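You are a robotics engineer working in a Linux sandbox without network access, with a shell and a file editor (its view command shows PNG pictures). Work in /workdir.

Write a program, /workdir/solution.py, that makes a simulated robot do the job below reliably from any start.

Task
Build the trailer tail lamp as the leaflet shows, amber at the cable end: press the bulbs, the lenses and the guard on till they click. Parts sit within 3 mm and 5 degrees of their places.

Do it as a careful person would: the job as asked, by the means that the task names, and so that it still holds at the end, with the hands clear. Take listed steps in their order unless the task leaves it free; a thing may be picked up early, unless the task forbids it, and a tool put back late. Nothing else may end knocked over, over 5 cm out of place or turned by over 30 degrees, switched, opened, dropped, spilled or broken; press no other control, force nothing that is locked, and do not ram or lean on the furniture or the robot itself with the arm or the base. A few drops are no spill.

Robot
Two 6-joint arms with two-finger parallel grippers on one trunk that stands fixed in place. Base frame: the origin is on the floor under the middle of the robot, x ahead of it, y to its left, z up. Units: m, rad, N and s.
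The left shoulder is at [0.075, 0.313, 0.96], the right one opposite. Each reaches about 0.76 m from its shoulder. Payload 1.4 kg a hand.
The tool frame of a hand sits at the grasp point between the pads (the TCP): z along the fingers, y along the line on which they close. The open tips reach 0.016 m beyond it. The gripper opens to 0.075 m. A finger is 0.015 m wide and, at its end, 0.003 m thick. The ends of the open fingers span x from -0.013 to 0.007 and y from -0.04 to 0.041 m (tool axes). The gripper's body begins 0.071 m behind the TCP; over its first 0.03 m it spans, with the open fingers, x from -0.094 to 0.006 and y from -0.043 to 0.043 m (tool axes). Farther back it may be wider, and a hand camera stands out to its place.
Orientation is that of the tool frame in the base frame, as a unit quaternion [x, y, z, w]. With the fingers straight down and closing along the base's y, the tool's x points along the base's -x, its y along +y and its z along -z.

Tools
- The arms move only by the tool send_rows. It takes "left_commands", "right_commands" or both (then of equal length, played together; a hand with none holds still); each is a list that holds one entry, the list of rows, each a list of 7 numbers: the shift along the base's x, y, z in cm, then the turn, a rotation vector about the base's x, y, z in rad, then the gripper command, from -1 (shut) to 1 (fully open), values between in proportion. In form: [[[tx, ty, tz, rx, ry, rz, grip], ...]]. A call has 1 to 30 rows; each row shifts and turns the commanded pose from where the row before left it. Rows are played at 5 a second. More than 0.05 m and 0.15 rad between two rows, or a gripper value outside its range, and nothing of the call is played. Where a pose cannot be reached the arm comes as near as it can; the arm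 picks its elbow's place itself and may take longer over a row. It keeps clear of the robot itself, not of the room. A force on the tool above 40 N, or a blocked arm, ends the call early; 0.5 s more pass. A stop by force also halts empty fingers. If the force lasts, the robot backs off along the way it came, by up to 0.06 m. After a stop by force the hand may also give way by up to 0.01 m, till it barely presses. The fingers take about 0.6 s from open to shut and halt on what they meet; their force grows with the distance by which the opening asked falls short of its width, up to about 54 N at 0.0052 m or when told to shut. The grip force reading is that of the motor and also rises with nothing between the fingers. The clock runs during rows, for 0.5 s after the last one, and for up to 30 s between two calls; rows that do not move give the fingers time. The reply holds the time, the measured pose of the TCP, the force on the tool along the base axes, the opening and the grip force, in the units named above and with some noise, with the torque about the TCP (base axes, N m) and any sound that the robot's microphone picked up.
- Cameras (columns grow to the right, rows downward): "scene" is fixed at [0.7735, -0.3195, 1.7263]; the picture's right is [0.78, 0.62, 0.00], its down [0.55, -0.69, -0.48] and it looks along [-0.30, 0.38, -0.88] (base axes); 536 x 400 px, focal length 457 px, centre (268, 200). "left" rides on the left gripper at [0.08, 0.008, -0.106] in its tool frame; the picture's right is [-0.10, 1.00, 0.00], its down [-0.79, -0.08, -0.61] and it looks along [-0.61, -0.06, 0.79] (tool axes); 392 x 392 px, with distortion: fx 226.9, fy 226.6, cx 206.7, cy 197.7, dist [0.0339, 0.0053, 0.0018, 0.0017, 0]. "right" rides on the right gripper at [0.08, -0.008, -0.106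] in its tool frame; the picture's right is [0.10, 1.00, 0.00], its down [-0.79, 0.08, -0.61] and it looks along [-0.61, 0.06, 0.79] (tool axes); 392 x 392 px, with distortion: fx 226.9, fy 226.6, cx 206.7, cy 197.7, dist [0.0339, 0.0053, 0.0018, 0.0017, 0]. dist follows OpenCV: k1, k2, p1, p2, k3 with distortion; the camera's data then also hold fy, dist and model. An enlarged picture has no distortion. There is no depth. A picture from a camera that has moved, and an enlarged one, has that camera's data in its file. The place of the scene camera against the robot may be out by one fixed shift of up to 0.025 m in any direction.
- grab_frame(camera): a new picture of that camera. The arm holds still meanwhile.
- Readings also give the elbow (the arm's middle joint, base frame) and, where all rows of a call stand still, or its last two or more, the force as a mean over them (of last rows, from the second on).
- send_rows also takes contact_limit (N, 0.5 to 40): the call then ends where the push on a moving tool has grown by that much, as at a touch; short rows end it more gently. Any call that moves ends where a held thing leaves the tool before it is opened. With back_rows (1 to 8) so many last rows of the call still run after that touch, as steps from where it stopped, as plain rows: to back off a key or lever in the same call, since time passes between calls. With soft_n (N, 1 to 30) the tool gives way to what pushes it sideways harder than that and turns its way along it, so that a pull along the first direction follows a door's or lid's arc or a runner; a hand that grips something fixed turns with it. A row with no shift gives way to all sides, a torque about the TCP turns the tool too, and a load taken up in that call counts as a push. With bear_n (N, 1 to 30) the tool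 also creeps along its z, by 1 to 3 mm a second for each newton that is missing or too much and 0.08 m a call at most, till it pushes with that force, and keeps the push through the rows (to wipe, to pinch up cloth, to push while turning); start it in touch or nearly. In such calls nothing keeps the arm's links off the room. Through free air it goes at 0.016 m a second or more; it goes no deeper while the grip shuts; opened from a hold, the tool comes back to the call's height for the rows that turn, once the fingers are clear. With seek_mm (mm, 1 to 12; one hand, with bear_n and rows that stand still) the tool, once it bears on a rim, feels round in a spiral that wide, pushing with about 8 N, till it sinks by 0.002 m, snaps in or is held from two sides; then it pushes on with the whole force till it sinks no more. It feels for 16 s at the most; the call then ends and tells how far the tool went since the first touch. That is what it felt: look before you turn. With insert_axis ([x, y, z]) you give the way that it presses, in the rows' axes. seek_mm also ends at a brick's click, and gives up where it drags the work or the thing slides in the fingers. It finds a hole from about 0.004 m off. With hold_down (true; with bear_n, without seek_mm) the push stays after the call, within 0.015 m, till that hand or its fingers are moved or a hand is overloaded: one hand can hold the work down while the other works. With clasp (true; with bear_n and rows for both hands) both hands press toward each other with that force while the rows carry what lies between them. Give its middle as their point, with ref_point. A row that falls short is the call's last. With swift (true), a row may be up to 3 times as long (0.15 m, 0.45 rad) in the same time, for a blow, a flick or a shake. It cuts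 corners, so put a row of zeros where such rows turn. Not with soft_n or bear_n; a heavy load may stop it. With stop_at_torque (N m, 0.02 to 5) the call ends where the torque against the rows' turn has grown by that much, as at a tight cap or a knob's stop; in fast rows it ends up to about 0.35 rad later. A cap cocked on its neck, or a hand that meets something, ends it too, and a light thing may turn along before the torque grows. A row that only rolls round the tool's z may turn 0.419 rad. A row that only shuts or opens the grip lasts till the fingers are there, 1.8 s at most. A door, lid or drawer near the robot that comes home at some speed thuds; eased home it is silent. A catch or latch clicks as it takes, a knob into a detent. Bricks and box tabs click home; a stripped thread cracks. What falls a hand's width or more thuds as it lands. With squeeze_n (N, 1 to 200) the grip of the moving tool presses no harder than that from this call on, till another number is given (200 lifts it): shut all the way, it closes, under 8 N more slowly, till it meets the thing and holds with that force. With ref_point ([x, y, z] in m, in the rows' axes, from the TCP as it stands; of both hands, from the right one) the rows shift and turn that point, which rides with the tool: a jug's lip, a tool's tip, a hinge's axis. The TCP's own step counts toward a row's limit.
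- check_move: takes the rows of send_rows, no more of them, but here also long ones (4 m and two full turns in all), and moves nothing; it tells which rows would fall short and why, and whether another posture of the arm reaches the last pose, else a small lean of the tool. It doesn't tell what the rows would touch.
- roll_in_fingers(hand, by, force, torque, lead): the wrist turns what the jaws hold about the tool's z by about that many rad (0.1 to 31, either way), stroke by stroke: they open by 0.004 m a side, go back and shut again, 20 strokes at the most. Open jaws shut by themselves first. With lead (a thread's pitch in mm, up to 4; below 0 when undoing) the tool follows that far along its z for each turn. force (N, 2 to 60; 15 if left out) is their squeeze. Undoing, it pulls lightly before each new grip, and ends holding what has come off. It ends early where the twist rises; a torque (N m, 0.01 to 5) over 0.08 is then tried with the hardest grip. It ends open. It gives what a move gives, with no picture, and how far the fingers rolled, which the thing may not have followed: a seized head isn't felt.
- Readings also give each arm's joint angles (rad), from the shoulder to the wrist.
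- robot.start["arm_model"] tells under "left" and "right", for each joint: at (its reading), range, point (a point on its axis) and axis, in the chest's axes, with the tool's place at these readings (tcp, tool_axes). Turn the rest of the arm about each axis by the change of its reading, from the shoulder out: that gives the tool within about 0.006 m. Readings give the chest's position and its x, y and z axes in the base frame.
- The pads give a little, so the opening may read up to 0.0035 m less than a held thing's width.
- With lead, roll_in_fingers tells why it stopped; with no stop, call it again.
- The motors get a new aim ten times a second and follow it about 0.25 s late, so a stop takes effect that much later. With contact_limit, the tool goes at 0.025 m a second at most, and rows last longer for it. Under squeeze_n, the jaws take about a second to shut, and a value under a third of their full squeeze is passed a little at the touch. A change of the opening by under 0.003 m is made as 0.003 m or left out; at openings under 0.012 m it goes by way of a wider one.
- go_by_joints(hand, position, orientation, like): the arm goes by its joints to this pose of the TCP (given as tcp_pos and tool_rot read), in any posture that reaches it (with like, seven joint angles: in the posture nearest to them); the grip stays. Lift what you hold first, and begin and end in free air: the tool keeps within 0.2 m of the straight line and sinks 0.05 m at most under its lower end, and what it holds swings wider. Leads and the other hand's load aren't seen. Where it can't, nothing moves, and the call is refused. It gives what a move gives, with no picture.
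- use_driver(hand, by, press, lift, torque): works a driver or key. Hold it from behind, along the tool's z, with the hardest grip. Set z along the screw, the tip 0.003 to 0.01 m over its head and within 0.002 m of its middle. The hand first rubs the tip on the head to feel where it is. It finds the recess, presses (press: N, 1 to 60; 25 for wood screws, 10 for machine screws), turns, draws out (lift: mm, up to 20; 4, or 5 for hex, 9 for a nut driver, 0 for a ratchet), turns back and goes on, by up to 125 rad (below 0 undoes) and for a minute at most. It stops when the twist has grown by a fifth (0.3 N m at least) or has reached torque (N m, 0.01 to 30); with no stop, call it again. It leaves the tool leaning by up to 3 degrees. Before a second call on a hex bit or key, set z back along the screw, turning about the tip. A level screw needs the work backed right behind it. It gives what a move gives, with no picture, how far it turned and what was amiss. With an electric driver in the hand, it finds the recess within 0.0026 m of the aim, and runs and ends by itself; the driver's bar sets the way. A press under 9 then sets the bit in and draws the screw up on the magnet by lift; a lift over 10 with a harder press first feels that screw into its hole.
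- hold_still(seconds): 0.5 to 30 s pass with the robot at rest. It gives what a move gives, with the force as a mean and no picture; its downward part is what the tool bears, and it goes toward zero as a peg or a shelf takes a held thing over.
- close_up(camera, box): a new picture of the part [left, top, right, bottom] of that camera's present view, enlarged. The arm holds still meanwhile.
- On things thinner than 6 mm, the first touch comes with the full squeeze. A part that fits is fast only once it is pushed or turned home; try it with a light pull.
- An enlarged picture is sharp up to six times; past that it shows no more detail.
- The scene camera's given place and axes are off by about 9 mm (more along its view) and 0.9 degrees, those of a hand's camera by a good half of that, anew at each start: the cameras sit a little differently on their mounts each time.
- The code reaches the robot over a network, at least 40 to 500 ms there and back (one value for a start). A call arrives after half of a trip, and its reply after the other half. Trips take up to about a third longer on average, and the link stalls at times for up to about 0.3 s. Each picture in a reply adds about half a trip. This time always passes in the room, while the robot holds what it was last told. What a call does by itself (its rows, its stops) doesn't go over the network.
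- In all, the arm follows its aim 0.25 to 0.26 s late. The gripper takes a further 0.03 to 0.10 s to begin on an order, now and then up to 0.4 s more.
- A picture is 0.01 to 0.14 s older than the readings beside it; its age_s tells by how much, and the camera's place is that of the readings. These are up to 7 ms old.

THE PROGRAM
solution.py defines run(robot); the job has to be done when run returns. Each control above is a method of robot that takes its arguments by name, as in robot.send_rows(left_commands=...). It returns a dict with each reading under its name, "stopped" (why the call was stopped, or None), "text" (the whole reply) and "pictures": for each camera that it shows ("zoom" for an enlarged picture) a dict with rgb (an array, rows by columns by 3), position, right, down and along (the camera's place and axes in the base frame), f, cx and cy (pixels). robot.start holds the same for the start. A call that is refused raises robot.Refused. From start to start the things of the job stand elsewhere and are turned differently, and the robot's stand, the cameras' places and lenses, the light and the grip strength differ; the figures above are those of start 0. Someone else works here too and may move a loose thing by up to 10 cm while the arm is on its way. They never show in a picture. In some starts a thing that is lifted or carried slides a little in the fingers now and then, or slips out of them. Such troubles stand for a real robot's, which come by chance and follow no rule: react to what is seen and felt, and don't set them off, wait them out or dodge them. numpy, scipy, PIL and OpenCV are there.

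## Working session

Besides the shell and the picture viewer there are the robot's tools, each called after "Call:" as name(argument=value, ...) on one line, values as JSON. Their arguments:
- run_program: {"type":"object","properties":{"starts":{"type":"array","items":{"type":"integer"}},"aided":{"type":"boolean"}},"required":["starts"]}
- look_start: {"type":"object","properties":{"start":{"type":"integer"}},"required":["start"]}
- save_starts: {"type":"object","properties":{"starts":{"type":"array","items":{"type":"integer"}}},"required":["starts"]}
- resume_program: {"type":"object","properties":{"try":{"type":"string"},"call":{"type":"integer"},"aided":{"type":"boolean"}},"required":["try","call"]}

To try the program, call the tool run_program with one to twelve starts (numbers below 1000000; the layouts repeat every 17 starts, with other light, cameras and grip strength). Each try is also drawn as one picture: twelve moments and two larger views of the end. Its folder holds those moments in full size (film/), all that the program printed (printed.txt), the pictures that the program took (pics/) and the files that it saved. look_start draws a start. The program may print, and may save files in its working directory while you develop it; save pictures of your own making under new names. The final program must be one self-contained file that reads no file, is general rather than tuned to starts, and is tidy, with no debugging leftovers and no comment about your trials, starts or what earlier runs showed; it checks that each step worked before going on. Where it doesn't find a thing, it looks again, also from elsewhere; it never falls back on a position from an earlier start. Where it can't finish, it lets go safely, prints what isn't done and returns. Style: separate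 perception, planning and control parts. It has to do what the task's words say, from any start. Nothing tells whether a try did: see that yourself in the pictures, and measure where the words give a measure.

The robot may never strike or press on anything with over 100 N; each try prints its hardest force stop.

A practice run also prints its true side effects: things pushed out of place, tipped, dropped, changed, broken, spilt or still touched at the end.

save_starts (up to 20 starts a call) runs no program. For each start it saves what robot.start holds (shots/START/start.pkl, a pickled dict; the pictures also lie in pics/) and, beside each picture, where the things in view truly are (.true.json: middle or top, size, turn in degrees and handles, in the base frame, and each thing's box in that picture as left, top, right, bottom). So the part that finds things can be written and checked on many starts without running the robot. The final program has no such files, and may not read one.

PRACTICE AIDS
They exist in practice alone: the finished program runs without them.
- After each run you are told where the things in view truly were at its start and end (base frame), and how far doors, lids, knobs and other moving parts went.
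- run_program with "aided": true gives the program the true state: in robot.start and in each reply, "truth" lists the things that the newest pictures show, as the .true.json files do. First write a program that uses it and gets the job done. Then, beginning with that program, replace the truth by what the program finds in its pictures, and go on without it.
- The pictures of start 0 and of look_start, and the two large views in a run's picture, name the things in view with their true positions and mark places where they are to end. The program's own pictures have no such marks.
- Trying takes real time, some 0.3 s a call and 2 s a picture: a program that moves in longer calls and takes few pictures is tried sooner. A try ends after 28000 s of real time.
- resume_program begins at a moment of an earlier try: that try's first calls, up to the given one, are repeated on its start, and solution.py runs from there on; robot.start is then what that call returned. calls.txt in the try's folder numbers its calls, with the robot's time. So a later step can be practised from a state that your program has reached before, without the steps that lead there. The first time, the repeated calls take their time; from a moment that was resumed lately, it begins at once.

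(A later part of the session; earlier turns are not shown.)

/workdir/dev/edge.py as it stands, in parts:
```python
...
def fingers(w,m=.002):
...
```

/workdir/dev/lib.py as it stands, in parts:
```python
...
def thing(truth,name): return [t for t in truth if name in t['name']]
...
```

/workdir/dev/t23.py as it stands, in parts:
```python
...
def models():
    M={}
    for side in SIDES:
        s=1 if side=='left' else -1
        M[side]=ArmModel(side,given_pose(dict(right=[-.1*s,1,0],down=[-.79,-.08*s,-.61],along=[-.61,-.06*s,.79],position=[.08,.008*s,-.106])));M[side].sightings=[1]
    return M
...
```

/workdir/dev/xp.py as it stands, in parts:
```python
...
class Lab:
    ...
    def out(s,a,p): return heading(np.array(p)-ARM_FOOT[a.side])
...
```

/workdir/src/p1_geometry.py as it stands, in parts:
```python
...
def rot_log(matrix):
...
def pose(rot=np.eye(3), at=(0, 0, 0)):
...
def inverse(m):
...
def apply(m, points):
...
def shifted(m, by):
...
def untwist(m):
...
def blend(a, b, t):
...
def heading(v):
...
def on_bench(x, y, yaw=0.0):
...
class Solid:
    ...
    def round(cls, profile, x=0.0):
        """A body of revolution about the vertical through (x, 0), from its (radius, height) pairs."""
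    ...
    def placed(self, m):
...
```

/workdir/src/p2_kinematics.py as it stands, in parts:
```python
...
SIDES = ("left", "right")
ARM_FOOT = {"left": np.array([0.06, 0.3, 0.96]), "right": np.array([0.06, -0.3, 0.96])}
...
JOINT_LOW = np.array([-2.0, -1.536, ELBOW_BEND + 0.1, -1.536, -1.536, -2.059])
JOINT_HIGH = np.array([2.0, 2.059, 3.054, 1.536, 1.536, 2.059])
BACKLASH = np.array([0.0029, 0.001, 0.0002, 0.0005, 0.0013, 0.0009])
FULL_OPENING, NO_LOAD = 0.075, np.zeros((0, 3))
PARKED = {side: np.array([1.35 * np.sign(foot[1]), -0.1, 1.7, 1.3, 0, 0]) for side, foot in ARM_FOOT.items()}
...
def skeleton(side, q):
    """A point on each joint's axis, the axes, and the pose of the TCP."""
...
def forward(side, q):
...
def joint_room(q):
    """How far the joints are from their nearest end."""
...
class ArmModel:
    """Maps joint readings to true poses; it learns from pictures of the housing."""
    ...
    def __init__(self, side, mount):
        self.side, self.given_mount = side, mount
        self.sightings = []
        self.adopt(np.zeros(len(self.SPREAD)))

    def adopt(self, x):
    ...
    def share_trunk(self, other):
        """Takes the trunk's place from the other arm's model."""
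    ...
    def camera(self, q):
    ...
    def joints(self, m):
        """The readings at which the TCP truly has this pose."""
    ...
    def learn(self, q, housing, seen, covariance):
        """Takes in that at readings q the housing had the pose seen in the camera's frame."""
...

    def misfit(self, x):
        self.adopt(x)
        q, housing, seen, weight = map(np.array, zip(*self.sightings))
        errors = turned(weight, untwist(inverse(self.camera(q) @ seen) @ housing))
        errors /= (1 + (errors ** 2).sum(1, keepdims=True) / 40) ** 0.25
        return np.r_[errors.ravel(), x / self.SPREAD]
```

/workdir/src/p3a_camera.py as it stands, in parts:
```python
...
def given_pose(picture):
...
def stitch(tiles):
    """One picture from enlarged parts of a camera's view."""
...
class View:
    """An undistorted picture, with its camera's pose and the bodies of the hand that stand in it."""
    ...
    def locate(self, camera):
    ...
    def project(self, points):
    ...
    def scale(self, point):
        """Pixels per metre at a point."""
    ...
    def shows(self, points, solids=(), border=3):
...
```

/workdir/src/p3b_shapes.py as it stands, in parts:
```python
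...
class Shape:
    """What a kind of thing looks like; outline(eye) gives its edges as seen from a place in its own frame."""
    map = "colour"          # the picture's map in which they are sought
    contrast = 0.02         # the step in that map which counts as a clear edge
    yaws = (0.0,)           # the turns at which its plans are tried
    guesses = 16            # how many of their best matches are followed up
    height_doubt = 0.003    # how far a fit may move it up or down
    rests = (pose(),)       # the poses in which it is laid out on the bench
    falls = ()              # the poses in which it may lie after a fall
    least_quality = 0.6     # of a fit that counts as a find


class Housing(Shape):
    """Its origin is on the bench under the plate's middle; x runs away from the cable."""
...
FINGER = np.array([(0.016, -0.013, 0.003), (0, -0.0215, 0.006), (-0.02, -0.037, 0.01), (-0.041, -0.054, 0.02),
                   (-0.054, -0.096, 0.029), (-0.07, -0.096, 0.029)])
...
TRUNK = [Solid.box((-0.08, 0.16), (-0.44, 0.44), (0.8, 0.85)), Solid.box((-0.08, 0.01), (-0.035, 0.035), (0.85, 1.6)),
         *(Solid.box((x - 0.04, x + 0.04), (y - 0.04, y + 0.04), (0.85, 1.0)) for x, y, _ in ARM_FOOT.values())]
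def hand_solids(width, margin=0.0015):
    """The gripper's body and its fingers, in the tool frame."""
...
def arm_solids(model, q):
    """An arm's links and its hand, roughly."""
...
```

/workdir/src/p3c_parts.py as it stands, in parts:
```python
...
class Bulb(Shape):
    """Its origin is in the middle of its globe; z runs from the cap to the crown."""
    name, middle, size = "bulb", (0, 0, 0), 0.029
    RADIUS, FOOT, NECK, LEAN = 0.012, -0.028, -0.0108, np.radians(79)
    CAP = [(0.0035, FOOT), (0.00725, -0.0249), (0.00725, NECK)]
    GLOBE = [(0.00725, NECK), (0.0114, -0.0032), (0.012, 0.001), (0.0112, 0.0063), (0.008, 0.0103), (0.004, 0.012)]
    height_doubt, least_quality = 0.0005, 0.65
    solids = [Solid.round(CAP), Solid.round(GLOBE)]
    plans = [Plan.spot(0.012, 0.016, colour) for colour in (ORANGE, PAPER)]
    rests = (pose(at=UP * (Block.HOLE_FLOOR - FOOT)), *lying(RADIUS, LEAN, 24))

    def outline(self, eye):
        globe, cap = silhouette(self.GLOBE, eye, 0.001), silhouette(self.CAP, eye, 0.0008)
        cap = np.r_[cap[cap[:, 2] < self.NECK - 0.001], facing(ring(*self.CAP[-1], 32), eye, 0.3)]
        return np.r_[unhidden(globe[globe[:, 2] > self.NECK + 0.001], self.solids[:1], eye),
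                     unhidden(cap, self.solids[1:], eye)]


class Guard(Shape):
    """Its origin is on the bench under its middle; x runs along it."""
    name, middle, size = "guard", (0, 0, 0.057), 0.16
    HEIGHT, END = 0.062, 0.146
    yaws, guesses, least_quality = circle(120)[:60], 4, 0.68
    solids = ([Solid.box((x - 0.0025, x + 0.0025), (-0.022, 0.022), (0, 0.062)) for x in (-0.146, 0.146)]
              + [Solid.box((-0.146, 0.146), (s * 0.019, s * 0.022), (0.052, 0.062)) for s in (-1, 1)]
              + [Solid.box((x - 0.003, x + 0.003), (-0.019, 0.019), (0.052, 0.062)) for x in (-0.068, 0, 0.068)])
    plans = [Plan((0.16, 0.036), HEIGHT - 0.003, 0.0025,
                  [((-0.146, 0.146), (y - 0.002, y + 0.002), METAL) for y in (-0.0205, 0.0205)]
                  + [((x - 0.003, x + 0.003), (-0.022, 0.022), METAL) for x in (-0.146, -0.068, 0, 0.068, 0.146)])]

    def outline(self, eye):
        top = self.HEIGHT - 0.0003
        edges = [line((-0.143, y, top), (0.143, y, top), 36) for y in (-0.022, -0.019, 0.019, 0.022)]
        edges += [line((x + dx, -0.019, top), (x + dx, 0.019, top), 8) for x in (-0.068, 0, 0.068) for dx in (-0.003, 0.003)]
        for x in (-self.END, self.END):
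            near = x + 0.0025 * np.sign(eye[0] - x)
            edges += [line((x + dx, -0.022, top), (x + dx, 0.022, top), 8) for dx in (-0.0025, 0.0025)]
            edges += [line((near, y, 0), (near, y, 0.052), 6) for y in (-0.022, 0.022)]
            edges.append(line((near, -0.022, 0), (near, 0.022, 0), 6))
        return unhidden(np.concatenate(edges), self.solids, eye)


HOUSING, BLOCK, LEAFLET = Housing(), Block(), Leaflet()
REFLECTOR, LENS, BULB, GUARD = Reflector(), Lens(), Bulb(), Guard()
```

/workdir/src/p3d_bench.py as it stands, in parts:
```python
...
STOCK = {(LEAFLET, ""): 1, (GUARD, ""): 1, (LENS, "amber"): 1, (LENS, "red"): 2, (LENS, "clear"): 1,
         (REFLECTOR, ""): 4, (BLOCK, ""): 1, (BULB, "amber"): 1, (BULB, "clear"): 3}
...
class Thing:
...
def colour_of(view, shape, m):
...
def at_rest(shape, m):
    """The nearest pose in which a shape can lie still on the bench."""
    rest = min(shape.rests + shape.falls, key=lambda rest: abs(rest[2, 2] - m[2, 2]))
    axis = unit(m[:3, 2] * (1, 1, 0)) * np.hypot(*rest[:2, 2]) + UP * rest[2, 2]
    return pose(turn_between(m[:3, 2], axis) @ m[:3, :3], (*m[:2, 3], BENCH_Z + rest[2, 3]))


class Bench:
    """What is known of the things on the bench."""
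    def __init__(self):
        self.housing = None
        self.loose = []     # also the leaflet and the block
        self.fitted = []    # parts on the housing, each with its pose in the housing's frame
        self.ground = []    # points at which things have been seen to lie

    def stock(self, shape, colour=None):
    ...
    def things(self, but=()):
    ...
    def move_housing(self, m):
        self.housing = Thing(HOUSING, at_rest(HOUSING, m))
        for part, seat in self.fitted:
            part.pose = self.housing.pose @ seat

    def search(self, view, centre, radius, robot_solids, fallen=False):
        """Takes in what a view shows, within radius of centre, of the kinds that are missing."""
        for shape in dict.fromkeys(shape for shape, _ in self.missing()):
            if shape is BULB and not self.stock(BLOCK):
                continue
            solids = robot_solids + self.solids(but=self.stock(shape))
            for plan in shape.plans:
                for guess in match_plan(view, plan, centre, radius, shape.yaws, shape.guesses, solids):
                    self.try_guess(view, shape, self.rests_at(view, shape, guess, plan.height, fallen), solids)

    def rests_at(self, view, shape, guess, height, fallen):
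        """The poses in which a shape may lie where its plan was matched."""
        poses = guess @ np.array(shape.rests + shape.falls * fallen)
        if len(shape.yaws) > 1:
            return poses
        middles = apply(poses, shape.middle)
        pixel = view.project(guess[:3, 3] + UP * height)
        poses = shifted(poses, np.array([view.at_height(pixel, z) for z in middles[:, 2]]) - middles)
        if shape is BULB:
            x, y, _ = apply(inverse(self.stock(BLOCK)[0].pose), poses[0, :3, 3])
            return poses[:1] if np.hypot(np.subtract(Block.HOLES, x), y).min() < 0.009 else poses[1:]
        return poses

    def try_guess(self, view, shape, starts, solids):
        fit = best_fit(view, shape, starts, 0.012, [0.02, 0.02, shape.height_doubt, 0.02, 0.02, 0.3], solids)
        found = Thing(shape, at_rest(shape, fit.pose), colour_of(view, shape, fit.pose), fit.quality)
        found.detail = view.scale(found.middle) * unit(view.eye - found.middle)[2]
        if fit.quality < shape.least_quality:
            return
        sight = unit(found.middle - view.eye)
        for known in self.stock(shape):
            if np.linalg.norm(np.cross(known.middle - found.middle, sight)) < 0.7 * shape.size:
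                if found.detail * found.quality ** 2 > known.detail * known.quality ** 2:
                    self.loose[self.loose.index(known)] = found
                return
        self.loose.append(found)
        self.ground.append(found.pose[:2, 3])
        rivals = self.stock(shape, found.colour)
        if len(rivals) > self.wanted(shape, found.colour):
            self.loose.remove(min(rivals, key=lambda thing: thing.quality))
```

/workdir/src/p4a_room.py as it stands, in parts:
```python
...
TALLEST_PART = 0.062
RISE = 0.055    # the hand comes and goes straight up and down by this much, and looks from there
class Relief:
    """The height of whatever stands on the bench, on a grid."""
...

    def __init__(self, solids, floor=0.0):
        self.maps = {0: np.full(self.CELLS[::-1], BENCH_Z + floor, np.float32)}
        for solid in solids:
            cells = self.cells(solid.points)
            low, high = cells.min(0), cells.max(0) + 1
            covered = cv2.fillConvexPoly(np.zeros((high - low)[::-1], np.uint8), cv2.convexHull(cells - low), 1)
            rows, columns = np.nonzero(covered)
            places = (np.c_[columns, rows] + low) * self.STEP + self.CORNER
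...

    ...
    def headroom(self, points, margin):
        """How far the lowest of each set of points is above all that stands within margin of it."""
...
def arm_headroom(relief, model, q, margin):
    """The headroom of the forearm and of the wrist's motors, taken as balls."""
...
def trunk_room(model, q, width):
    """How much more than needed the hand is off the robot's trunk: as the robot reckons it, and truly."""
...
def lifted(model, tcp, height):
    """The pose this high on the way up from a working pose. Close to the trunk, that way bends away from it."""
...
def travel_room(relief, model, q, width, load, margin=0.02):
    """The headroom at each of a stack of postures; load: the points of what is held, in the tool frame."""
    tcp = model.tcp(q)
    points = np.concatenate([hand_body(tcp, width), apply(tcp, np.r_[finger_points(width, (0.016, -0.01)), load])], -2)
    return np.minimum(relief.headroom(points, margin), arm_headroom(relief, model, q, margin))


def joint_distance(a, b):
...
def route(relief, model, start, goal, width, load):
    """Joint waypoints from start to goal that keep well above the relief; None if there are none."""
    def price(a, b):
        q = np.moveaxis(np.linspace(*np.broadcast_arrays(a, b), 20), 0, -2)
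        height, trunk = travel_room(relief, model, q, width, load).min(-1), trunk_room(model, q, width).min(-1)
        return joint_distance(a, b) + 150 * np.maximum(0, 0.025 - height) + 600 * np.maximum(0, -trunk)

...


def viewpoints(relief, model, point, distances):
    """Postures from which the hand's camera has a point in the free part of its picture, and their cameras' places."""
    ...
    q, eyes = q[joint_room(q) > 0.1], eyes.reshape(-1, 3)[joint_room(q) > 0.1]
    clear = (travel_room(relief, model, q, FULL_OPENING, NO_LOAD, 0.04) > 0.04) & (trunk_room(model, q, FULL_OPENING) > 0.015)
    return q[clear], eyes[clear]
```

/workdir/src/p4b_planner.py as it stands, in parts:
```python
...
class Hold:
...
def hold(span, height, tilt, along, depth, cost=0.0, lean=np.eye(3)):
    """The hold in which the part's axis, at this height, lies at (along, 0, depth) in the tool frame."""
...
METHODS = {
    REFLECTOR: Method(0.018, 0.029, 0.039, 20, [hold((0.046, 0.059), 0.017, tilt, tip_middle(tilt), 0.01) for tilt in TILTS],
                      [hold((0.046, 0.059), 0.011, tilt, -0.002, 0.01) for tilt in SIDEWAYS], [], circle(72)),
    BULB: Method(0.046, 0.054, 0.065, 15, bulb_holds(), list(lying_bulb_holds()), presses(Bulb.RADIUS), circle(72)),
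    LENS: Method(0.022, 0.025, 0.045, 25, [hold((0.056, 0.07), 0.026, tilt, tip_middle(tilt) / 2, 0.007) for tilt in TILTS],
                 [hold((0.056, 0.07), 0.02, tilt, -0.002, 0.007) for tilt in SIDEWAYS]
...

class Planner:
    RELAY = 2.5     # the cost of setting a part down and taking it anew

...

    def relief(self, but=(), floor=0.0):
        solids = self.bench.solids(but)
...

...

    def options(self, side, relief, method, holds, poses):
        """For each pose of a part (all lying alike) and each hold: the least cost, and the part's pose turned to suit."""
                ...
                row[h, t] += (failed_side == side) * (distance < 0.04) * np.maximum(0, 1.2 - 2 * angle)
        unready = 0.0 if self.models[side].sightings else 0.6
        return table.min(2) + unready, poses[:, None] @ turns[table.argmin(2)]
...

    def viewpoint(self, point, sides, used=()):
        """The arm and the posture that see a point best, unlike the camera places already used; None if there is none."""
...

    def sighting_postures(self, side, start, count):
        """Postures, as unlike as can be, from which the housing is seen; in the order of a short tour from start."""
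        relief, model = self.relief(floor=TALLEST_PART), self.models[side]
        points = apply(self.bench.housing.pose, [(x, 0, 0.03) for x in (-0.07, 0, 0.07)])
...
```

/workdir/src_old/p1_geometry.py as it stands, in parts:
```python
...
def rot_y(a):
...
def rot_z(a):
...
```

```bash
cd /workdir; python3 - <<'E'
import re
def sub(f,a,b):
    s=open(f).read(); assert s.count(a)==1,(f,a,s.count(a)); open(f,'w').write(s.replace(a,b))
# kinematics
f='src/p2_kinematics.py'
sub(f,'''        self.sightings = []
        self.adopt(np.zeros(len(self.SPREAD)))
''','''        self.forget()

    def forget(self):
        self.sightings, self.ready = [], False
        self.adopt(np.zeros(len(self.SPREAD)))
''')
sub(f,'''    def misfit(self, x):''','''    def agreeing(self):
        """How many of the sightings the model explains."""
        return sum(gap(self.camera(q) @ seen, housing)[0] < 0.003 for q, housing, seen, _ in self.sightings)

    def misfit(self, x):''')
# room
f='src/p4a_room.py'
sub(f,'def __init__(self, solids, floor=0.0):','def __init__(self, solids):')
sub(f,'BENCH_Z + floor, np.float32','BENCH_Z, np.float32')
sub(f,'''    """The headroom at each of a stack of postures; load: the points of what is held, in the tool frame."""''',
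 '''    """The headroom at each of a stack of postures: over the relief, and also over any part that it may lack."""''')
sub(f,'''    return np.minimum(relief.headroom(points, margin), arm_headroom(relief, model, q, margin))''',
'''    room = np.minimum(relief.headroom(points, margin), arm_headroom(relief, model, q, margin))
    return room, np.minimum(room, points[..., 2].min(-1) - BENCH_Z - TALLEST_PART)''')
sub(f,'''        height, trunk = travel_room(relief, model, q, width, load).min(-1), trunk_room(model, q, width).min(-1)
        return joint_distance(a, b) + 150 * np.maximum(0, 0.025 - height) + 600 * np.maximum(0, -trunk)''',
'''        room, safe_room = np.min(travel_room(relief, model, q, width, load), axis=-1)
        tightest = np.minimum(room, trunk_room(model, q, width).min(-1))
        return joint_distance(a, b) + 150 * np.maximum(0, 0.025 - safe_room) + 2000 * np.maximum(0, -tightest)''')
sub(f,'''    """Joint waypoints from start to goal that keep well above the relief; None if there are none."""''',
'''    """Joint waypoints from start to goal that keep well above the relief; None if there are none.

    load: the points of what is held, in the tool frame.
    """''')
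sub(f,'''FULL_OPENING, NO_LOAD, 0.04) > 0.04) & (trunk_room(model, q, FULL_OPENING) > 0.015)
    return q[clear], eyes[clear]''','''FULL_OPENING, NO_LOAD, 0.04)[1] > 0.04) & (trunk_room(model, q, FULL_OPENING) > 0.015)
    return q[clear], eyes[clear]
''')
# planner
f='src/p4b_planner.py'
s=open(f).read()
a=s.index('    def relief(self');b=s.index('    def options(self')
s=s[:a]+'''    def relief(self, but=()):
        return Relief(self.bench.solids(but) + ([] if self.bench.stock(LEAFLET) else self.leaflet_room()))

    def behind_housing(self):
        """The housing's frame, turned so that y runs away from the robot."""
        housing = self.bench.housing.pose
        return housing @ pose(rot_z(0 if housing[:2, 1] @ housing[:2, 3] > 0 else np.pi))

    def leaflet_room(self):
        """The places behind the housing in which the leaflet may stand, for as long as it has not been seen."""
        places = self.behind_housing() @ pose(at=[(x, y, 0) for x in (-0.2, 0, 0.2) for y in (0.15, 0.25)])
        seen = np.reshape([thing.middle for thing in self.bench.loose], (-1, 3))
        return [LEAFLET.solids[0].placed(m) for m in places if (LEAFLET.solids[0].distance(apply(inverse(m), seen)) > 0.04).all()]

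'''+s[b:]
s=s.replace("0.0 if self.models[side].sightings else 0.6","0.0 if self.models[side].ready else 0.6")
a=s.index('    def viewpoint(self');b=s.index('    def sighting_postures')
s=s[:a]+'''    def search_point(self, shape, looks):
        """The point of the search grid at which a missing thing is likeliest, given how often each has been seen."""
        bench = self.bench
        if shape is LEAFLET:
            hints = [apply(self.behind_housing(), (0, 0.25, 0))]
        else:
            hints = [thing.middle for thing in bench.lost if thing.shape is shape]
            hints = hints or [thing.middle for thing in bench.stock(BLOCK if shape is BULB else shape)] or [bench.housing.middle]
        distance = np.linalg.norm(SEARCH_GRID[:, None] - hints, axis=2).mean(1)
        return SEARCH_GRID[(distance + 0.22 * looks).argmin()]

    def viewpoint(self, point, size, sides=SIDES, used=()):
        """The arm and the posture that see a thing best, unlike the camera places already used; None if there is none."""
        relief, choices = self.relief(), []
        for side in sides:
            for q, eye in zip(*viewpoints(relief, self.models[side], point, (0.26 + 0.5 * size) * np.array([1, 1.2, 1.45]))):
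                cost = np.linalg.norm(eye - point) ** 2 / (eye - point)[2] + 0.3 * max(0, 0.3 - joint_room(q))
                cost += 0.3 * sum(np.linalg.norm(eye - other) < 0.1 for other in used)
                choices.append((cost + (0 if self.models[side].ready else 0.2), side, q))
        return min(choices, key=lambda choice: choice[0])[1:] if choices else None

'''+s[b:]
s=s.replace("self.relief(floor=TALLEST_PART), self.models[side]","self.relief(), self.models[side]")
s=s.replace('''class Planner:
''','''SEARCH_GRID = np.array([*itertools.product(np.arange(0.2, 0.81, 0.05), np.arange(-0.7, 0.71, 0.05), [BENCH_Z + 0.01])])


class Planner:
''')
open(f,'w').write(s)
# bench
f='src/p3d_bench.py'
sub(f,'''        self.ground = []    # points at which things have been seen to lie
''','''        self.lost = []      # parts that are no longer where they were last known to be
        self.ground = []    # points at which things have been seen to lie
''')
sub(f,'''    def search(self, view, centre, radius, robot_solids, fallen=False):''','''    def lose(self, part):
        self.loose = [thing for thing in self.loose if thing is not part and (thing.shape, part.shape) != (BLOCK, BULB)]
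        self.lost.append(part)

    def search(self, view, centre, radius, robot_solids):''')
sub(f,"self.rests_at(view, shape, guess, plan.height, fallen), solids)","self.rests_at(view, shape, guess, plan.height), solids)")
sub(f,"def rests_at(self, view, shape, guess, height, fallen):","def rests_at(self, view, shape, guess, height):")
sub(f,"shape.rests + shape.falls * fallen)","shape.rests + shape.falls * any(part.shape is shape for part in self.lost))")
sub(f,'''    """The nearest pose in which a shape can lie still on the bench."""
    rest = min(shape.rests + shape.falls, key=lambda rest: abs(rest[2, 2] - m[2, 2]))
''','''    """The nearest pose in which a shape can lie still on the bench, unless it lies on something else."""
    rest = min(shape.rests + shape.falls, key=lambda rest: abs(rest[2, 2] - m[2, 2]))
    if m[2, 3] > BENCH_Z + rest[2, 3] + 0.012:
        return m
''')
sub(f,"Thing(HOUSING, at_rest(HOUSING, m))","Thing(HOUSING, on_bench(*m[:2, 3], heading(m[:3, 0])))")
sub(f,"found = Thing(shape, at_rest(shape, fit.pose), colour_of","found = Thing(shape, at_rest(shape, shifted(fit.pose, UP * (starts[0, 2, 3] - fit.pose[2, 3]))), colour_of")
f='src/p3b_shapes.py'
sub(f,'''    falls = ()              # the poses in which it may lie after a fall
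''','''    falls = ()              # the poses in which it may lie after a fall
    feet = ((0, 0, 0),)     # the points that go first into its seat
''')
f='src/p3c_parts.py'
sub(f,'''    height_doubt, least_quality = 0.0005, 0.65
''','''    height_doubt, least_quality, feet = 0.0005, 0.65, ((0, 0, FOOT),)
''')
sub(f,'''    HEIGHT, END = 0.062, 0.146
''','''    HEIGHT, END = 0.062, 0.146
    feet = ((-END, 0, 0), (END, 0, 0))
''')
E
sed -i 's/found = Thing(shape, at_rest(shape, shifted(fit.pose, UP \* (starts\[0, 2, 3\] - fit.pose\[2, 3\]))), colour_of/found = Thing(shape, at_rest(shape, fit.pose), colour_of/' src/p3d_bench.py
cat > src/p5a_arm.py <<'E'


# ======================================================================================================
# Control, 1: one arm
# ======================================================================================================

class Setback(Exception):
    """A step did not work; it may be tried again."""


@dataclass
class Load:
    part: Thing
    hold: Hold          # as the planner takes it to be
    tcp: np.ndarray     # in the part's frame, as last seen
    firm: bool          # whether the hold is good enough to fit the part


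def mosaic(robot, camera, count):
    """A camera's whole view, put together from count x count enlarged parts."""
    size = np.array(robot.start["pictures"][camera]["rgb"].shape[1::-1])
    tile = size / count + 2
    corners = [np.array(cell) / (count - 1) * (size - tile) for cell in itertools.product(range(count), repeat=2)]
    boxes = [[int(round(v)) for v in (*corner, *corner + tile)] for corner in corners]
    return stitch([robot.close_up(camera=camera, box=box)["pictures"]["zoom"] for box in boxes])


class Arm:
    """Moves one arm to true poses, closing the loop on its readings, and takes its pictures."""
    RUN_UP = 0.018      # the way down in which the joints' friction takes its side

    def __init__(self, robot, side):
        self.robot, self.side = robot, side
        self.play = np.zeros(6)     # where the links stand in the joints' backlash
        self.lag = np.zeros(6)      # how far the joints stay short of their command on the way down
        self.q, self.load, self.grip, self.clicks = None, None, 1.0, 0
        self.read(robot.start)
        self.command = forward(side, self.q)
        self.model = ArmModel(side, inverse(self.command) @ given_pose(robot.start["pictures"][side]))

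    def read(self, reply):
        """Takes in a reply's readings; the joint angles are refined by the finer reading of the TCP."""
        azimuth, shoulder, _, elbow, pitch, yaw, roll = reply[self.side + "_joint angles"]
        mirror = -1 if self.side == "left" else 1
        q = np.array([mirror * azimuth, shoulder, elbow, pitch, -mirror * (np.pi / 2 - yaw), mirror * roll])
        points, axes, tcp = skeleton(self.side, q)
        jacobian = np.r_[np.cross(axes, tcp[:3, 3] - points).T / 0.0001, axes.T / 0.0008, np.eye(6) / 0.0007]
        turn = Rotation.from_quat(reply[self.side + "_tool_rot"]).as_matrix() @ tcp[:3, :3].T
        error = np.r_[(reply[self.side + "_tcp_pos"] - tcp[:3, 3]) / 0.0001, rot_log(turn) / 0.0008, np.zeros(6)]
        q += np.linalg.lstsq(jacobian, error, rcond=None)[0]
        if self.q is not None:
            self.take_up_play(q - self.q)
        self.q, self.width = q, reply[self.side + "_width"]
        self.force = np.array(reply[self.side + "_contact_force"])
        self.clicks += any(word in str(reply.get("heard")) for word in ("snap", "click"))

    def take_up_play(self, change):
        self.play = np.clip(self.play - change, -BACKLASH, BACKLASH)

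    @property
    def links(self):
        return self.q + self.play

    @property
    def tcp(self):
        return self.model.tcp(self.links)

    @property
    def load_points(self):
        if self.load is None:
            return NO_LOAD
        return apply(inverse(self.load.tcp), np.concatenate([solid.points for solid in self.load.part.shape.solids]))

    def send(self, poses, **options):
        """Plays commanded poses, given in the frame of the readings."""
        rows, last = [], self.command
        for m in poses:
            shift, turn = m[:3, 3] - last[:3, 3], rot_log(m[:3, :3] @ last[:3, :3].T)
            parts = int(max(np.linalg.norm(shift) / 0.045, np.linalg.norm(turn) / 0.14)) + 1
            row = [float(v) for v in (*shift * 100 / parts, *turn / parts, self.grip)]
            rows += [(row, blend(last, m, (k + 1) / parts)) for k in range(parts)]
            last = m
        for first in range(0, len(rows), 30):
            batch = rows[first:first + 30]
            reply = self.robot.send_rows(**{self.side + "_commands": [[row for row, _ in batch]]}, **options)
            self.read(reply)
            if reply["stopped"] or "out of reach" in reply["text"]:
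                self.command = forward(self.side, self.q)
                raise Setback(f"the {self.side} arm was stopped: {reply['stopped'] or 'out of reach'}")
            self.command = batch[-1][1]

    def drive(self, postures):
        if not np.isfinite(postures).all():
            raise Setback(f"the {self.side} arm does not reach that far")
        self.send(forward(self.side, np.clip(postures, JOINT_LOW + 0.002, JOINT_HIGH - 0.002)))

    def follow(self, waypoints):
        """Goes through joint waypoints, easing in and out."""
        corners = np.array([self.q, *waypoints])
        lengths = np.r_[0, np.cumsum(joint_distance(corners[1:], corners[:-1]) + 1e-6)]
        t = np.linspace(0, 1, int(lengths[-1] / 0.1) + 3)[1:]
        marks = lengths[-1] * (0.5 * t + 0.25 * (1 - np.cos(np.pi * t)))
        path = np.array([np.interp(marks, lengths, joint) for joint in corners.T]).T
        self.drive(path + np.outer(1 - t, self.lag))
        self.lag = np.clip(corners[-1] - self.links, -0.06, 0.06)

    def glide(self, tcp, *heights, step=0.004):
        """Goes from height to height on the way up from a working pose."""
        marks = [np.linspace(a, b, int(abs(b - a) / step) + 2)[1:] for a, b in zip(heights, heights[1:])]
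        self.drive(self.model.joints(lifted(self.model, tcp, np.concatenate([heights[:1], *marks]))) + self.lag)

    def miss(self, tcp, points):
        """How far points that ride with the hand are from where they would be at this pose: sideways, and above."""
        errors = apply(self.tcp, points) - apply(tcp, points)
        return np.hypot(*errors.T[:2]).max(), errors[:, 2].mean()

    def settle(self, tcp, height, points, tolerance):
        """Comes down to a height above a working pose, again and again, till the points are in their places."""
        goal, before = lifted(self.model, tcp, height), None
        for attempt in range(10):
            self.glide(tcp, height + self.RUN_UP, height + self.RUN_UP, height)
            sideways, above = self.miss(goal, points)
            if max(sideways, abs(above) / 2) < tolerance * (1 + max(0, attempt - 3) / 3):
                return
            error = self.links - self.model.joints(goal)
            gain = 0.9 if before is None else np.where(error * before > 0.6 * before ** 2, 1.5, 0.6)
            self.lag, before = np.clip(self.lag - gain * error, -0.1, 0.1), error
        raise Setback(f"the {self.side} hand does not come to rest where it should")

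    def relax(self):
        """Takes the command back to where the arm is."""
        self.drive([self.links + self.lag])

    def open(self, width):
        self.grip = float(np.clip(2 * width / FULL_OPENING - 1, -1, 1))
        self.send([self.command])

    def shut(self, squeeze):
        self.grip = -1.0
        self.send([self.command], squeeze_n=squeeze)

    def as_view(self, picture):
        blinds = [solid.placed(inverse(self.model.mount)) for solid in hand_solids(self.width)]
        return View(picture, self.model, self.links, blinds)

    def view(self):
        reply = self.robot.grab_frame(camera=self.side)
        self.read(reply)
        return self.as_view(reply["pictures"][self.side])

    def fine_view(self):
        return self.as_view(mosaic(self.robot, self.side, 2))

    def close_view(self, centre, radius):
        """An enlarged picture that holds a ball about centre."""
        whole = self.as_view(self.robot.start["pictures"][self.side])
        half = np.clip(radius * whole.scale(centre), whole.size[1] / 12, whole.size[1] / 2)
        middle = np.clip(whole.project(centre), half, whole.size - half)
        reply = self.robot.close_up(camera=self.side, box=[int(round(v)) for v in (*middle - half, *middle + half)])
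        self.read(reply)
        return self.as_view(reply["pictures"]["zoom"])
E
cat > src/p5b_scout.py <<'E'


# ======================================================================================================
# Control, 2: getting about, and looking
# ======================================================================================================

class Scout:
    """Takes one arm at a time about the bench, and keeps track of what stands where."""
    MOST_LOOKS = 24

    def __init__(self, robot):
        self.robot, self.bench = robot, Bench()
        self.arms = {side: Arm(robot, side) for side in SIDES}
        self.planner = Planner(self.bench, {side: arm.model for side, arm in self.arms.items()})

    def travel(self, arm, goal):
        """Takes an arm to a posture, with the other one parked."""
        for other in self.arms.values():
            if other is not arm:
                self.park(other)
        self.move(arm, goal)

    def park(self, arm):
        if joint_distance(arm.q, PARKED[arm.side]) > 0.15:
            self.move(arm, PARKED[arm.side])

    def move(self, arm, goal):
        waypoints = [goal]
        if self.bench.housing:
            waypoints = route(self.planner.relief(), arm.model, arm.q, goal, arm.width, arm.load_points)
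        if waypoints is None:
            raise Setback(f"there is no free way for the {arm.side} arm")
        arm.follow(waypoints)

    def robot_solids(self, but=None):
        foot = (but or self.arms["left"]).model.foot
        return [solid.placed(foot) for solid in TRUNK] + [solid for arm in self.arms.values() if arm is not but
                                                          for solid in arm_solids(arm.model, arm.q)]

    def survey(self):
        """Finds the housing, and whatever else the scene camera shows."""
        for arm in self.arms.values():
            self.park(arm)
        view = View(mosaic(self.robot, "scene", 3))
        fit = find_housing(view, (0.45, 0), 0.55)
        if fit is None:
            return self.sweep_for_housing()
        self.bench.move_housing(fit.pose)
        view.locate(self.bench.housing.pose @ inverse(fit.pose) @ view.pose)
        self.bench.search(view, self.bench.housing.middle, 0.62, self.robot_solids())

    def sweep_for_housing(self):
        """Looks for the housing with each hand in turn, high above the bench."""
        for azimuth, arm in itertools.product((0.0, -0.6, 0.6), self.arms.values()):
            self.travel(arm, np.r_[azimuth, PARKED[arm.side][1:]])
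            fit = find_housing(arm.fine_view(), ARM_FOOT[arm.side] + rot_z(azimuth) @ (0.4, 0, 0), 0.35)
            if fit:
                return self.bench.move_housing(fit.pose)
        raise Setback("the housing was not found")

    def overlook_housing(self, arm):
        """Finds the housing anew, from high above it: the view and the fit."""
        housing, used = self.bench.housing, []
        for _ in range(3):
            choice = self.planner.viewpoint(housing.middle, HOUSING.size, [arm.side], used)
            if choice:
                self.travel(arm, choice[1])
                view = arm.fine_view()
                fit = find_housing(view, housing.middle, 0.2)
                if fit:
                    return view, fit
                used.append(view.eye)
        raise Setback(f"the {arm.side} hand does not see the housing")

    def calibrate(self, arm):
        """Learns where an arm's hand and camera truly are, from pictures of the housing."""
        model, bench = arm.model, self.bench
        others = [other.model for other in self.arms.values() if other is not arm]
        model.forget()
        model.share_trunk(others[0])
        view, fit = self.overlook_housing(arm)
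        if gap(fit.pose, bench.housing.pose)[0] > 0.07:
            bench.move_housing(fit.pose)
        housing = bench.housing.pose
        model.learn(view.q, housing, view.from_world @ fit.pose, fit.covariance)
        for q in self.planner.sighting_postures(arm.side, arm.q, 10):
            self.travel(arm, q)
            view = arm.view()
            fit = best_fit(view, HOUSING, housing @ pose(rot_z(np.linspace(-0.08, 0.08, 5))), 0.03,
                           [0.02] * 3 + [0.08] * 3, bench.solids(but=[bench.housing]))
            if fit.support > 0.5:
                model.learn(view.q, housing, view.from_world @ fit.pose, fit.covariance)
        if model.agreeing() < 7:
            raise Setback(f"the {arm.side} hand's pictures of the housing disagree")
        model.ready = True
        if not others[0].ready:
            others[0].share_trunk(model)

    def hunt(self, shapes):
        """Looks about with the hands' cameras till nothing of these shapes is missing, or there is no more hope."""
        looks, used = np.zeros(len(SEARCH_GRID)), []
        for count in range(self.MOST_LOOKS):
            missing = [shape for shape, _ in self.bench.missing() if shape in shapes and (shape is not LEAFLET or count < 4)]
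            if not missing:
                break
            point = self.planner.search_point(missing[0], looks)
            distances = np.linalg.norm(SEARCH_GRID - point, axis=1)
            seen, choice = distances < 0.06, self.planner.viewpoint(point, missing[0].size, used=used)
            if choice:
                arm = self.arms[choice[0]]
                if not arm.model.ready:
                    self.calibrate(arm)
                self.travel(arm, choice[1])
                view, solids = arm.fine_view(), self.robot_solids(but=arm)
                self.bench.search(view, point, 0.3, solids)
                seen |= (distances < 0.25) & view.shows(SEARCH_GRID, solids + self.bench.solids(), border=40)
                used.append(view.eye)
            looks += seen

    def look_at_housing(self, arm):
        """The housing's pose as this hand sees it from where it is; None if it had to go and find it anew."""
        bench = self.bench
        solids = bench.solids(but=[bench.housing])
        if arm.load:
            solids += Thing(arm.load.part.shape, arm.tcp @ inverse(arm.load.tcp)).solids
        fit = best_fit(arm.view(), HOUSING, [bench.housing.pose], 0.012, [0.005] * 3 + [0.02] * 3, solids)
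        found = fit.support > 0.45
        bench.move_housing(fit.pose if found else self.overlook_housing(arm)[1].pose)
        return fit.pose if found else None

    def look_at(self, arm, part, reach=0.018):
        """A part's pose and colour as this hand sees them, near where it is known to be; None if it is not there."""
        view = arm.close_view(part.middle, 1.2 * part.shape.size + reach)
        swing = 0.08 if part.shape is GUARD else 0.6 * np.hypot(*part.pose[:2, 2])
        starts = pose(rot_z(np.unique(np.linspace(-swing, swing, 7))) @ part.pose[:3, :3], part.pose[:3, 3])
        fit = best_fit(view, part.shape, starts, reach, [0.008, 0.008, 0.004, 0.01, 0.01, 0.1],
                       self.bench.solids(but=[part]), 0.0007)
        if fit.support < 0.55:
            return None
        return Thing(part.shape, fit.pose, colour_of(view, part.shape, fit.pose))

    def look_in_hand(self, arm):
        """Measures how the load sits between the fingers."""
        load, tcp = arm.load, arm.tcp
        shape, expected = load.part.shape, inverse(load.tcp)
        view = arm.close_view(apply(tcp @ expected, shape.middle), 1.2 * shape.size + 0.008)
        starts = tcp @ pose(rot_y(np.linspace(-0.3, 0.3, 5))) @ expected
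        fit = best_fit(view, shape, starts, 0.008, [0.003] * 3 + [0.06] * 3, finest=0.0007)
        if fit.support > 0.55:
            load.tcp = inverse(fit.pose) @ tcp
        if np.greater(gap(load.tcp, load.hold.tcp), (0.005, 0.15)).any():
            load.hold = Hold(load.tcp, load.hold.width, load.hold.opening)
E
cat > src/p5c_fitter.py <<'E'


# ======================================================================================================
# Control, 3: handling the parts
# ======================================================================================================

FINGERTIPS = [(0, 0, FINGER[0, 0])]


class Fitter:
    """Brings one part after the other to its seat. Each step ends early if what it sees calls for a new plan."""
    MOST_STEPS = 30
    APPROACH = 0.028        # the height above a grip at which the hand is lined up
    HARDEST_PRESS = 33.0

    def __init__(self, scout):
        self.scout, self.bench, self.planner = scout, scout.bench, scout.planner
        self.move = None        # the last one begun
        self.placed = None      # the part that is on its seat but not yet known to be home

    @property
    def carrier(self):
        return next((arm for arm in self.scout.arms.values() if arm.load), None)

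    def fit(self, shape, colour, x):
        """Fits a part at x along the housing; tells whether it is home."""
        method, doubts = METHODS[shape], 0
        seat, release = pose(at=(x, 0, method.seat)), pose(at=(x, 0, method.release))
        for _ in range(self.MOST_STEPS):
            try:
                if self.carrier:
                    self.deliver(self.carrier, seat, release)
                elif self.placed is None:
                    self.fetch(shape, colour, release)
                    doubts = 0
                elif doubts >= 2:
                    self.take_back()
                else:
                    home = self.press(seat) if method.presses else self.inspect(seat)
                    if home:
                        self.placed = None
                        return True
                    doubts += home is not None
            except Setback as setback:
                self.recover(setback)
        return False

    def recover(self, setback):
        print("Setback:", setback)
        arm = self.carrier
        if arm and arm.width < arm.load.hold.width - 0.004 and (arm.load.part.shape is not BULB or arm.width < 0.019):
            arm.load.part.pose = arm.tcp @ inverse(arm.load.tcp)
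            self.bench.lose(arm.load.part)
            arm.load = None
        elif self.move:
            self.planner.failures.append((self.move.side, self.move.tcp))
        self.move = None

    def hover(self, move):
        """Takes the move's arm to its place above the work; None if it had to be calibrated instead."""
        arm = self.scout.arms[move.side]
        if not arm.model.ready:
            return self.scout.calibrate(arm)
        self.move = move
        self.scout.travel(arm, arm.model.joints(lifted(arm.model, move.tcp, RISE)))
        return arm

    def fetch(self, shape, colour, release):
        if not self.bench.stock(shape, colour) or any(part.shape is shape for part in self.bench.lost):
            self.scout.hunt([shape, BLOCK] if shape is BULB else [shape])
            self.bench.lost = []
        parts = self.bench.stock(shape, colour)
        choice = self.planner.fetch(parts, self.bench.housing.pose @ release) if parts else None
        if choice is None:
            raise Setback(f"no {colour} {shape.name} can be taken")
        part, move = choice
        arm = self.hover(move)
        if arm:
            arm.open(move.hold.opening)
            tcp = self.line_up(arm, part, move)
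            if tcp is not None:
                self.grasp(arm, part, move.hold, tcp)

    def line_up(self, arm, part, move):
        """Brings the open hand above a part, by eye. Gives the pose for the grip; None if the plan no longer fits."""
        planned, colour, aim = part.pose, part.colour, None
        for _ in range(4):
            seen = self.scout.look_at(arm, part)
            if seen is None:
                return self.bench.lose(part)
            part.pose, part.colour = at_rest(part.shape, seen.pose), seen.colour
            if np.greater(gap(planned, part.pose), (0.006, 0.12)).any() or seen.colour != colour:
                return None
            tcp = seen.pose @ inverse(planned) @ move.tcp
            if aim is not None and gap(tcp, aim)[0] < 0.0015:
                break
            aim = tcp
            arm.settle(tcp, self.APPROACH, FINGERTIPS, 0.0008)
        return tcp

    def grasp(self, arm, part, held, tcp):
        method = METHODS[part.shape]
        arm.glide(tcp, self.APPROACH, 0)
        sideways, above = arm.miss(tcp, FINGERTIPS)
        if sideways < 0.003 and above < 0.004:
            arm.send([shifted(arm.command, 0.004 * UP)])
            arm.shut(method.squeeze)
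            if (0.02 if part.shape is BULB else held.width - 0.004) < arm.width < held.width + 0.003:
                self.bench.loose.remove(part)
                arm.load = Load(part, held, held.tcp @ inverse(tcp) @ arm.tcp, held in method.holds)
            else:
                arm.open(held.opening)
        arm.glide(tcp, 0.004, RISE)
        if arm.load is None:
            raise Setback(f"the fingers missed the {part.shape.name}")
        self.scout.look_in_hand(arm)

    def deliver(self, arm, seat, release):
        load, goal = arm.load, self.bench.housing.pose @ release
        if arm.width < 0.003:
            raise Setback(f"the {load.part.shape.name} is no longer in the hand")
        put = self.planner.put(arm.side, load.part, load.hold, goal)
        if not load.firm or put.cost > Planner.RELAY + 2:
            relay = self.planner.lay_down(arm.side, load.part, load.hold, goal)
            if relay:
                return self.lay_down(relay)
        if put.cost == np.inf:
            raise Setback(f"there is no place to put the {load.part.shape.name}")
        self.insert(put, seat)

    def let_go(self, arm, tcp):
        """Opens the hand and takes it up from a working pose."""
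        arm.relax()
        arm.open(arm.load.hold.opening)
        arm.load = None
        arm.glide(tcp, 0.004, RISE)

    def lay_down(self, move):
        arm = self.hover(move)
        self.scout.look_in_hand(arm)
        part, tcp = arm.load.part, move.part @ arm.load.tcp
        if np.greater(gap(tcp, move.tcp), (0.006, 0.2)).any():
            return
        arm.settle(tcp, 0.015, FINGERTIPS, 0.002)
        arm.glide(tcp, 0.015, -0.004)
        part.pose = at_rest(part.shape, move.part)
        self.bench.loose.append(part)
        self.let_go(arm, tcp)

    def insert(self, move, seat):
        place = inverse(self.bench.housing.pose) @ move.part
        arm = self.hover(move)
        housing = self.scout.look_at_housing(arm)
        if housing is None:
            return
        self.scout.look_in_hand(arm)
        part, tcp = arm.load.part, housing @ place @ arm.load.tcp
        if np.greater(gap(tcp, move.tcp), (0.01, 0.2)).any():
            return
        method, feet = METHODS[part.shape], apply(inverse(arm.load.tcp), part.shape.feet)
        entry = method.entry - method.release
        arm.settle(tcp, entry, feet, 0.0015 if part.shape is GUARD else 0.0005)
        self.clicks = self.heard()
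        arm.glide(tcp, entry, 0, step=0.003)
        if arm.miss(tcp, feet)[1] > 0.0015:
            arm.glide(tcp, -0.002, -0.006)
        if arm.miss(tcp, feet)[1] > 0.0025:
            arm.glide(tcp, 0, RISE)
            raise Setback(f"the {part.shape.name} did not go into its seat")
        self.placed, part.pose = part, self.bench.housing.pose @ seat
        self.bench.fitted.append((part, seat))
        self.let_go(arm, tcp)

    def heard(self):
        return sum(arm.clicks for arm in self.scout.arms.values())

    def inspect(self, seat):
        """Whether the placed part is seen to sit on its seat; None if the housing had to be found anew."""
        arm = self.scout.arms[self.move.side] if self.move else next(a for a in self.scout.arms.values() if a.model.ready)
        housing = self.scout.look_at_housing(arm)
        if housing is None:
            return None
        seen = self.scout.look_at(arm, self.placed, 0.008)
        return seen is not None and gap(seen.pose, housing @ seat)[0] < 0.0025

    def press(self, seat):
        """Presses on the placed part with shut fingers. Whether it clicked; None if nothing was pressed."""
        if self.heard() > self.clicks:
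            return True
        move = self.planner.press(self.placed)
        if move is None:
            raise Setback(f"no hand can press the {self.placed.shape.name}")
        place = inverse(self.bench.housing.pose) @ move.tcp
        arm = self.hover(move)
        housing = arm and self.scout.look_at_housing(arm)
        if housing is None:
            return None
        tcp, depth = housing @ place, 0.0
        arm.shut(40)
        arm.settle(tcp, 0.014, FINGERTIPS, 0.0007)
        arm.glide(tcp, 0.014, 0)
        while (self.heard() == self.clicks and depth < 0.08 and arm.force[2] < self.HARDEST_PRESS
               and arm.miss(tcp, FINGERTIPS)[1] > -0.008):
            arm.send([shifted(arm.command, -UP * step) for step in (0.003, 0.006)])
            depth += 0.006
        arm.glide(tcp, -depth, 0, step=0.01)
        arm.glide(tcp, 0.004, RISE, step=0.008)
        return self.heard() > self.clicks

    def take_back(self):
        """Counts a part that will not go home as loose again, to be taken and put anew."""
        self.bench.fitted.pop()
        self.bench.loose.append(self.placed)
        self.placed = None

    def finish(self):
        """Lays down what is still held and takes both hands clear."""
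        if self.carrier:
            arm = self.carrier
            move = self.planner.lay_down(arm.side, arm.load.part, arm.load.hold, self.bench.housing.pose)
            if move:
                self.lay_down(move)
        for arm in self.scout.arms.values():
            self.scout.park(arm)
E
cat > src/p6_job.py <<'E'


# ======================================================================================================
# The job
# ======================================================================================================

# The leaflet's steps, each with its parts' colours and places from the cable end on.
STEPS = [(REFLECTOR, [("", x) for x in Housing.WELLS]),
         (BULB, list(zip(("amber", "clear", "clear", "clear"), Housing.WELLS))),
         (LENS, list(zip(("amber", "red", "red", "clear"), Housing.WELLS))),
         (GUARD, [("", 0.0)])]


def persist(step, tries=3):
    """Takes a step till it meets no setback; tells whether it came to that."""
    for _ in range(tries):
        try:
            step()
            return True
        except Setback as setback:
            print("Setback:", setback)
    return False


def run(robot):
    scout = Scout(robot)
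    fitter = Fitter(scout)
    to_do = [(shape, colour, x) for shape, parts in STEPS for colour, x in parts]
    if persist(scout.survey):
        persist(lambda: scout.hunt([shape for shape, _ in STOCK]))
        while to_do and fitter.fit(*to_do[0]):
            to_do.pop(0)
    persist(fitter.finish)
    if to_do:
        print("Not done:", ", ".join(f"{colour} {shape.name}".strip() for shape, colour, _ in to_do))
    else:
        print("The lamp is built.")
E
cat > dev/trace.py <<'E'


# ---------------------------------------------------------------- development tracing
import pickle as _pickle, time as _time
np.set_printoptions(precision=3, suppress=True, linewidth=200)
_LOG = []; _S = {}
def _mm(v): return np.round(np.asarray(v, float) * 1000, 1)
def _say(*a):
    open('trace.txt', 'a').write('%4d ' % _S['robot'].n + ' '.join(map(str, a)) + '\n')
class _Spy:
    def __init__(s, r): s.r = r; s.start = r.start; s.Refused = r.Refused; s.n = 0; s.truth = r.start.get('truth'); s.last = r.start
    def __getattr__(s, name):
        f = getattr(s.r, name)
        def call(**kw):
            r = f(**kw); s.n += 1; s.last = r
            if 'truth' in r: s.truth = r['truth']
            odd = [l[:260] for l in r['text'].splitlines() if not l.startswith(('left_', 'right_', 'chest', 'time_s', 'truth', 'right joints allow', 'left joints allow')) and l.strip()]
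            if odd and (name == 'send_rows' or 'heard' in r): _say('      TEXT', odd[:4])
            return r
        return call
def _wrap(cls, name, before=None, after=None):
    f = getattr(cls, name)
    def g(*a, **k):
        if before: before(*a, **k)
        r = f(*a, **k)
        if after: after(r, *a, **k)
        return r
    setattr(cls, name, g)
def _desc(mv):
    return mv and '%s cost %.1f tilt %d az %d at %s w %.0f' % (mv.side, mv.cost, np.degrees(np.arcsin(-mv.tcp[2, 0])), np.degrees(heading(-mv.tcp[:3, 0])), _mm(mv.part[:3, 3]).round(), mv.hold.width * 1000)
def _things(b): return ' '.join('%s%s%.2f(%d,%d)' % (t.shape.name[:3], t.colour[:1], t.quality, *(t.pose[:2, 3] * 1000)) for t in b.loose)
_best_fit = best_fit
def best_fit(view, shape, starts, reach, spread, solids=(), finest=0.001):
    fit = _best_fit(view, shape, starts, reach, spread, solids, finest)
    if not _S.get('quiet'):
        m = starts[len(starts) // 2]
        _say('    fit', shape.name, 'sup %.2f q %.2f' % (fit.support, fit.quality), _mm(fit.pose[:3, 3] - m[:3, 3]), _mm(rot_log(fit.pose[:3, :3] @ m[:3, :3].T)).round())
        _LOG.append(dict(call=_S['robot'].n, cam=view.arm.side, eye=view.pose, q=view.q, shape=shape.name, starts=starts, reach=reach, spread=spread, finest=finest, fit=fit.pose, support=fit.support,
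                         blinds=[(s.points, s.planes) for s in view.blinds], things=[(t.shape.name, t.pose) for t in _S['scout'].bench.things()], truth=_S['robot'].truth,
                         held=_S['scout'].arms[view.arm.side].load is not None, tcp=_S['scout'].arms[view.arm.side].tcp))
    return fit
def _quiet(f):
    def g(*a, **k):
        _S['quiet'] = 1; t = _time.process_time()
        try: return f(*a, **k)
        finally: _S['quiet'] = 0; _S['cpu'] = _time.process_time() - t
    return g
_find_housing = _quiet(find_housing); Bench.search = _quiet(Bench.search)
def find_housing(view, centre, radius):
    fit = _find_housing(view, centre, radius)
    _say('  find_housing', fit and ('%.2f' % fit.quality, _mm(fit.pose[:3, 3]), round(np.degrees(heading(fit.pose[:3, 0])), 1)), 'cpu %.0f' % _S['cpu'])
    return fit
def _searched(r, b, view, centre, radius, solids):
    _say('  search', _mm(centre).round(), _things(b), '| miss', [a.name + c for a, c in b.missing()], 'cpu %.0f' % _S['cpu'])
    _LOG.append(dict(call=_S['robot'].n, search=centre, cam=view.arm.side if view.arm else 'scene', eye=view.pose, blinds=[(s.points, s.planes) for s in view.blinds], things=[(t.shape.name, t.pose) for t in b.things()], truth=_S['robot'].truth))
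_wrap(Bench, 'search', after=_searched)
_wrap(Scout, 'calibrate', lambda s, a: _say('CALIBRATE', a.side), lambda r, s, a: _say('  model', a.model.agreeing(), len(a.model.sightings), _mm(a.model.x).round()))
_wrap(Scout, 'look_in_hand', after=lambda r, s, a: _say('    in hand', _mm(untwist(inverse(a.load.hold.tcp) @ a.load.tcp))))
_wrap(Fitter, 'fit', lambda s, shape, c, x: _say('=== FIT', shape.name, c, x, 't=%d' % _S['robot'].last['time_s']))
_wrap(Fitter, 'recover', lambda s, e: _say('!!! SETBACK', e))
_wrap(Bench, 'lose', lambda s, p: _say('!!! LOST', p.shape.name, _mm(p.pose[:3, 3])))
_wrap(Fitter, 'take_back', lambda s: _say('!!! TAKE BACK'))
_wrap(Fitter, 'inspect', after=lambda r, s, seat: _say('  inspect', r))
_wrap(Planner, 'fetch', after=lambda r, *a: _say(' FETCH', r and _desc(r[1])))
_wrap(Planner, 'put', after=lambda r, *a: _say(' PUT', _desc(r)))
_wrap(Planner, 'lay_down', after=lambda r, *a: _say(' LAY', _desc(r)))
_wrap(Planner, 'press', after=lambda r, *a: _say(' PRESS', _desc(r)))
_wrap(Arm, 'shut', after=lambda r, a, s: _say('    shut', _mm(a.width)))
def _missed(r, a, tcp, points): _S.setdefault('miss', []).append('%.1f/%.1f' % (r[0] * 1000, r[1] * 1000) + ('(%.0f,%.0f,%.0fN)' % tuple(a.force) if np.linalg.norm(a.force) > 6 else ''))
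_wrap(Arm, 'miss', after=_missed)
_say0 = _say
def _say(*a):
    if _S.get('miss'): _say0('    miss', *_S.pop('miss'))
    _say0(*a)
_wrap(Arm, 'settle', after=lambda *a: _S['miss'].append('|'))
_wrap(Scout, '__init__', after=lambda r, s, robot: _S.update(scout=s))
_run = run
def run(robot):
    _S['robot'] = _Spy(robot)
    try: _run(_S['robot'])
    finally:
        _say('END t=%d cpu=%d' % (_S['robot'].last['time_s'], _time.process_time())); _pickle.dump(_LOG, open('log.pkl', 'wb'))
E
cat > build.sh <<'E'
#!/bin/bash
# build.sh [final]
cd /workdir; cat src/p*.py > solution.py; [ "$1" = final ] || cat dev/trace.py >> solution.py; python3 -c "import solution" && wc -l solution.py
E
chmod +x build.sh; ./build.sh; sed -i 's/M\[side\].sightings=\[1\]/M[side].ready=True/' dev/t23.py
```

```text
1993 solution.py
```

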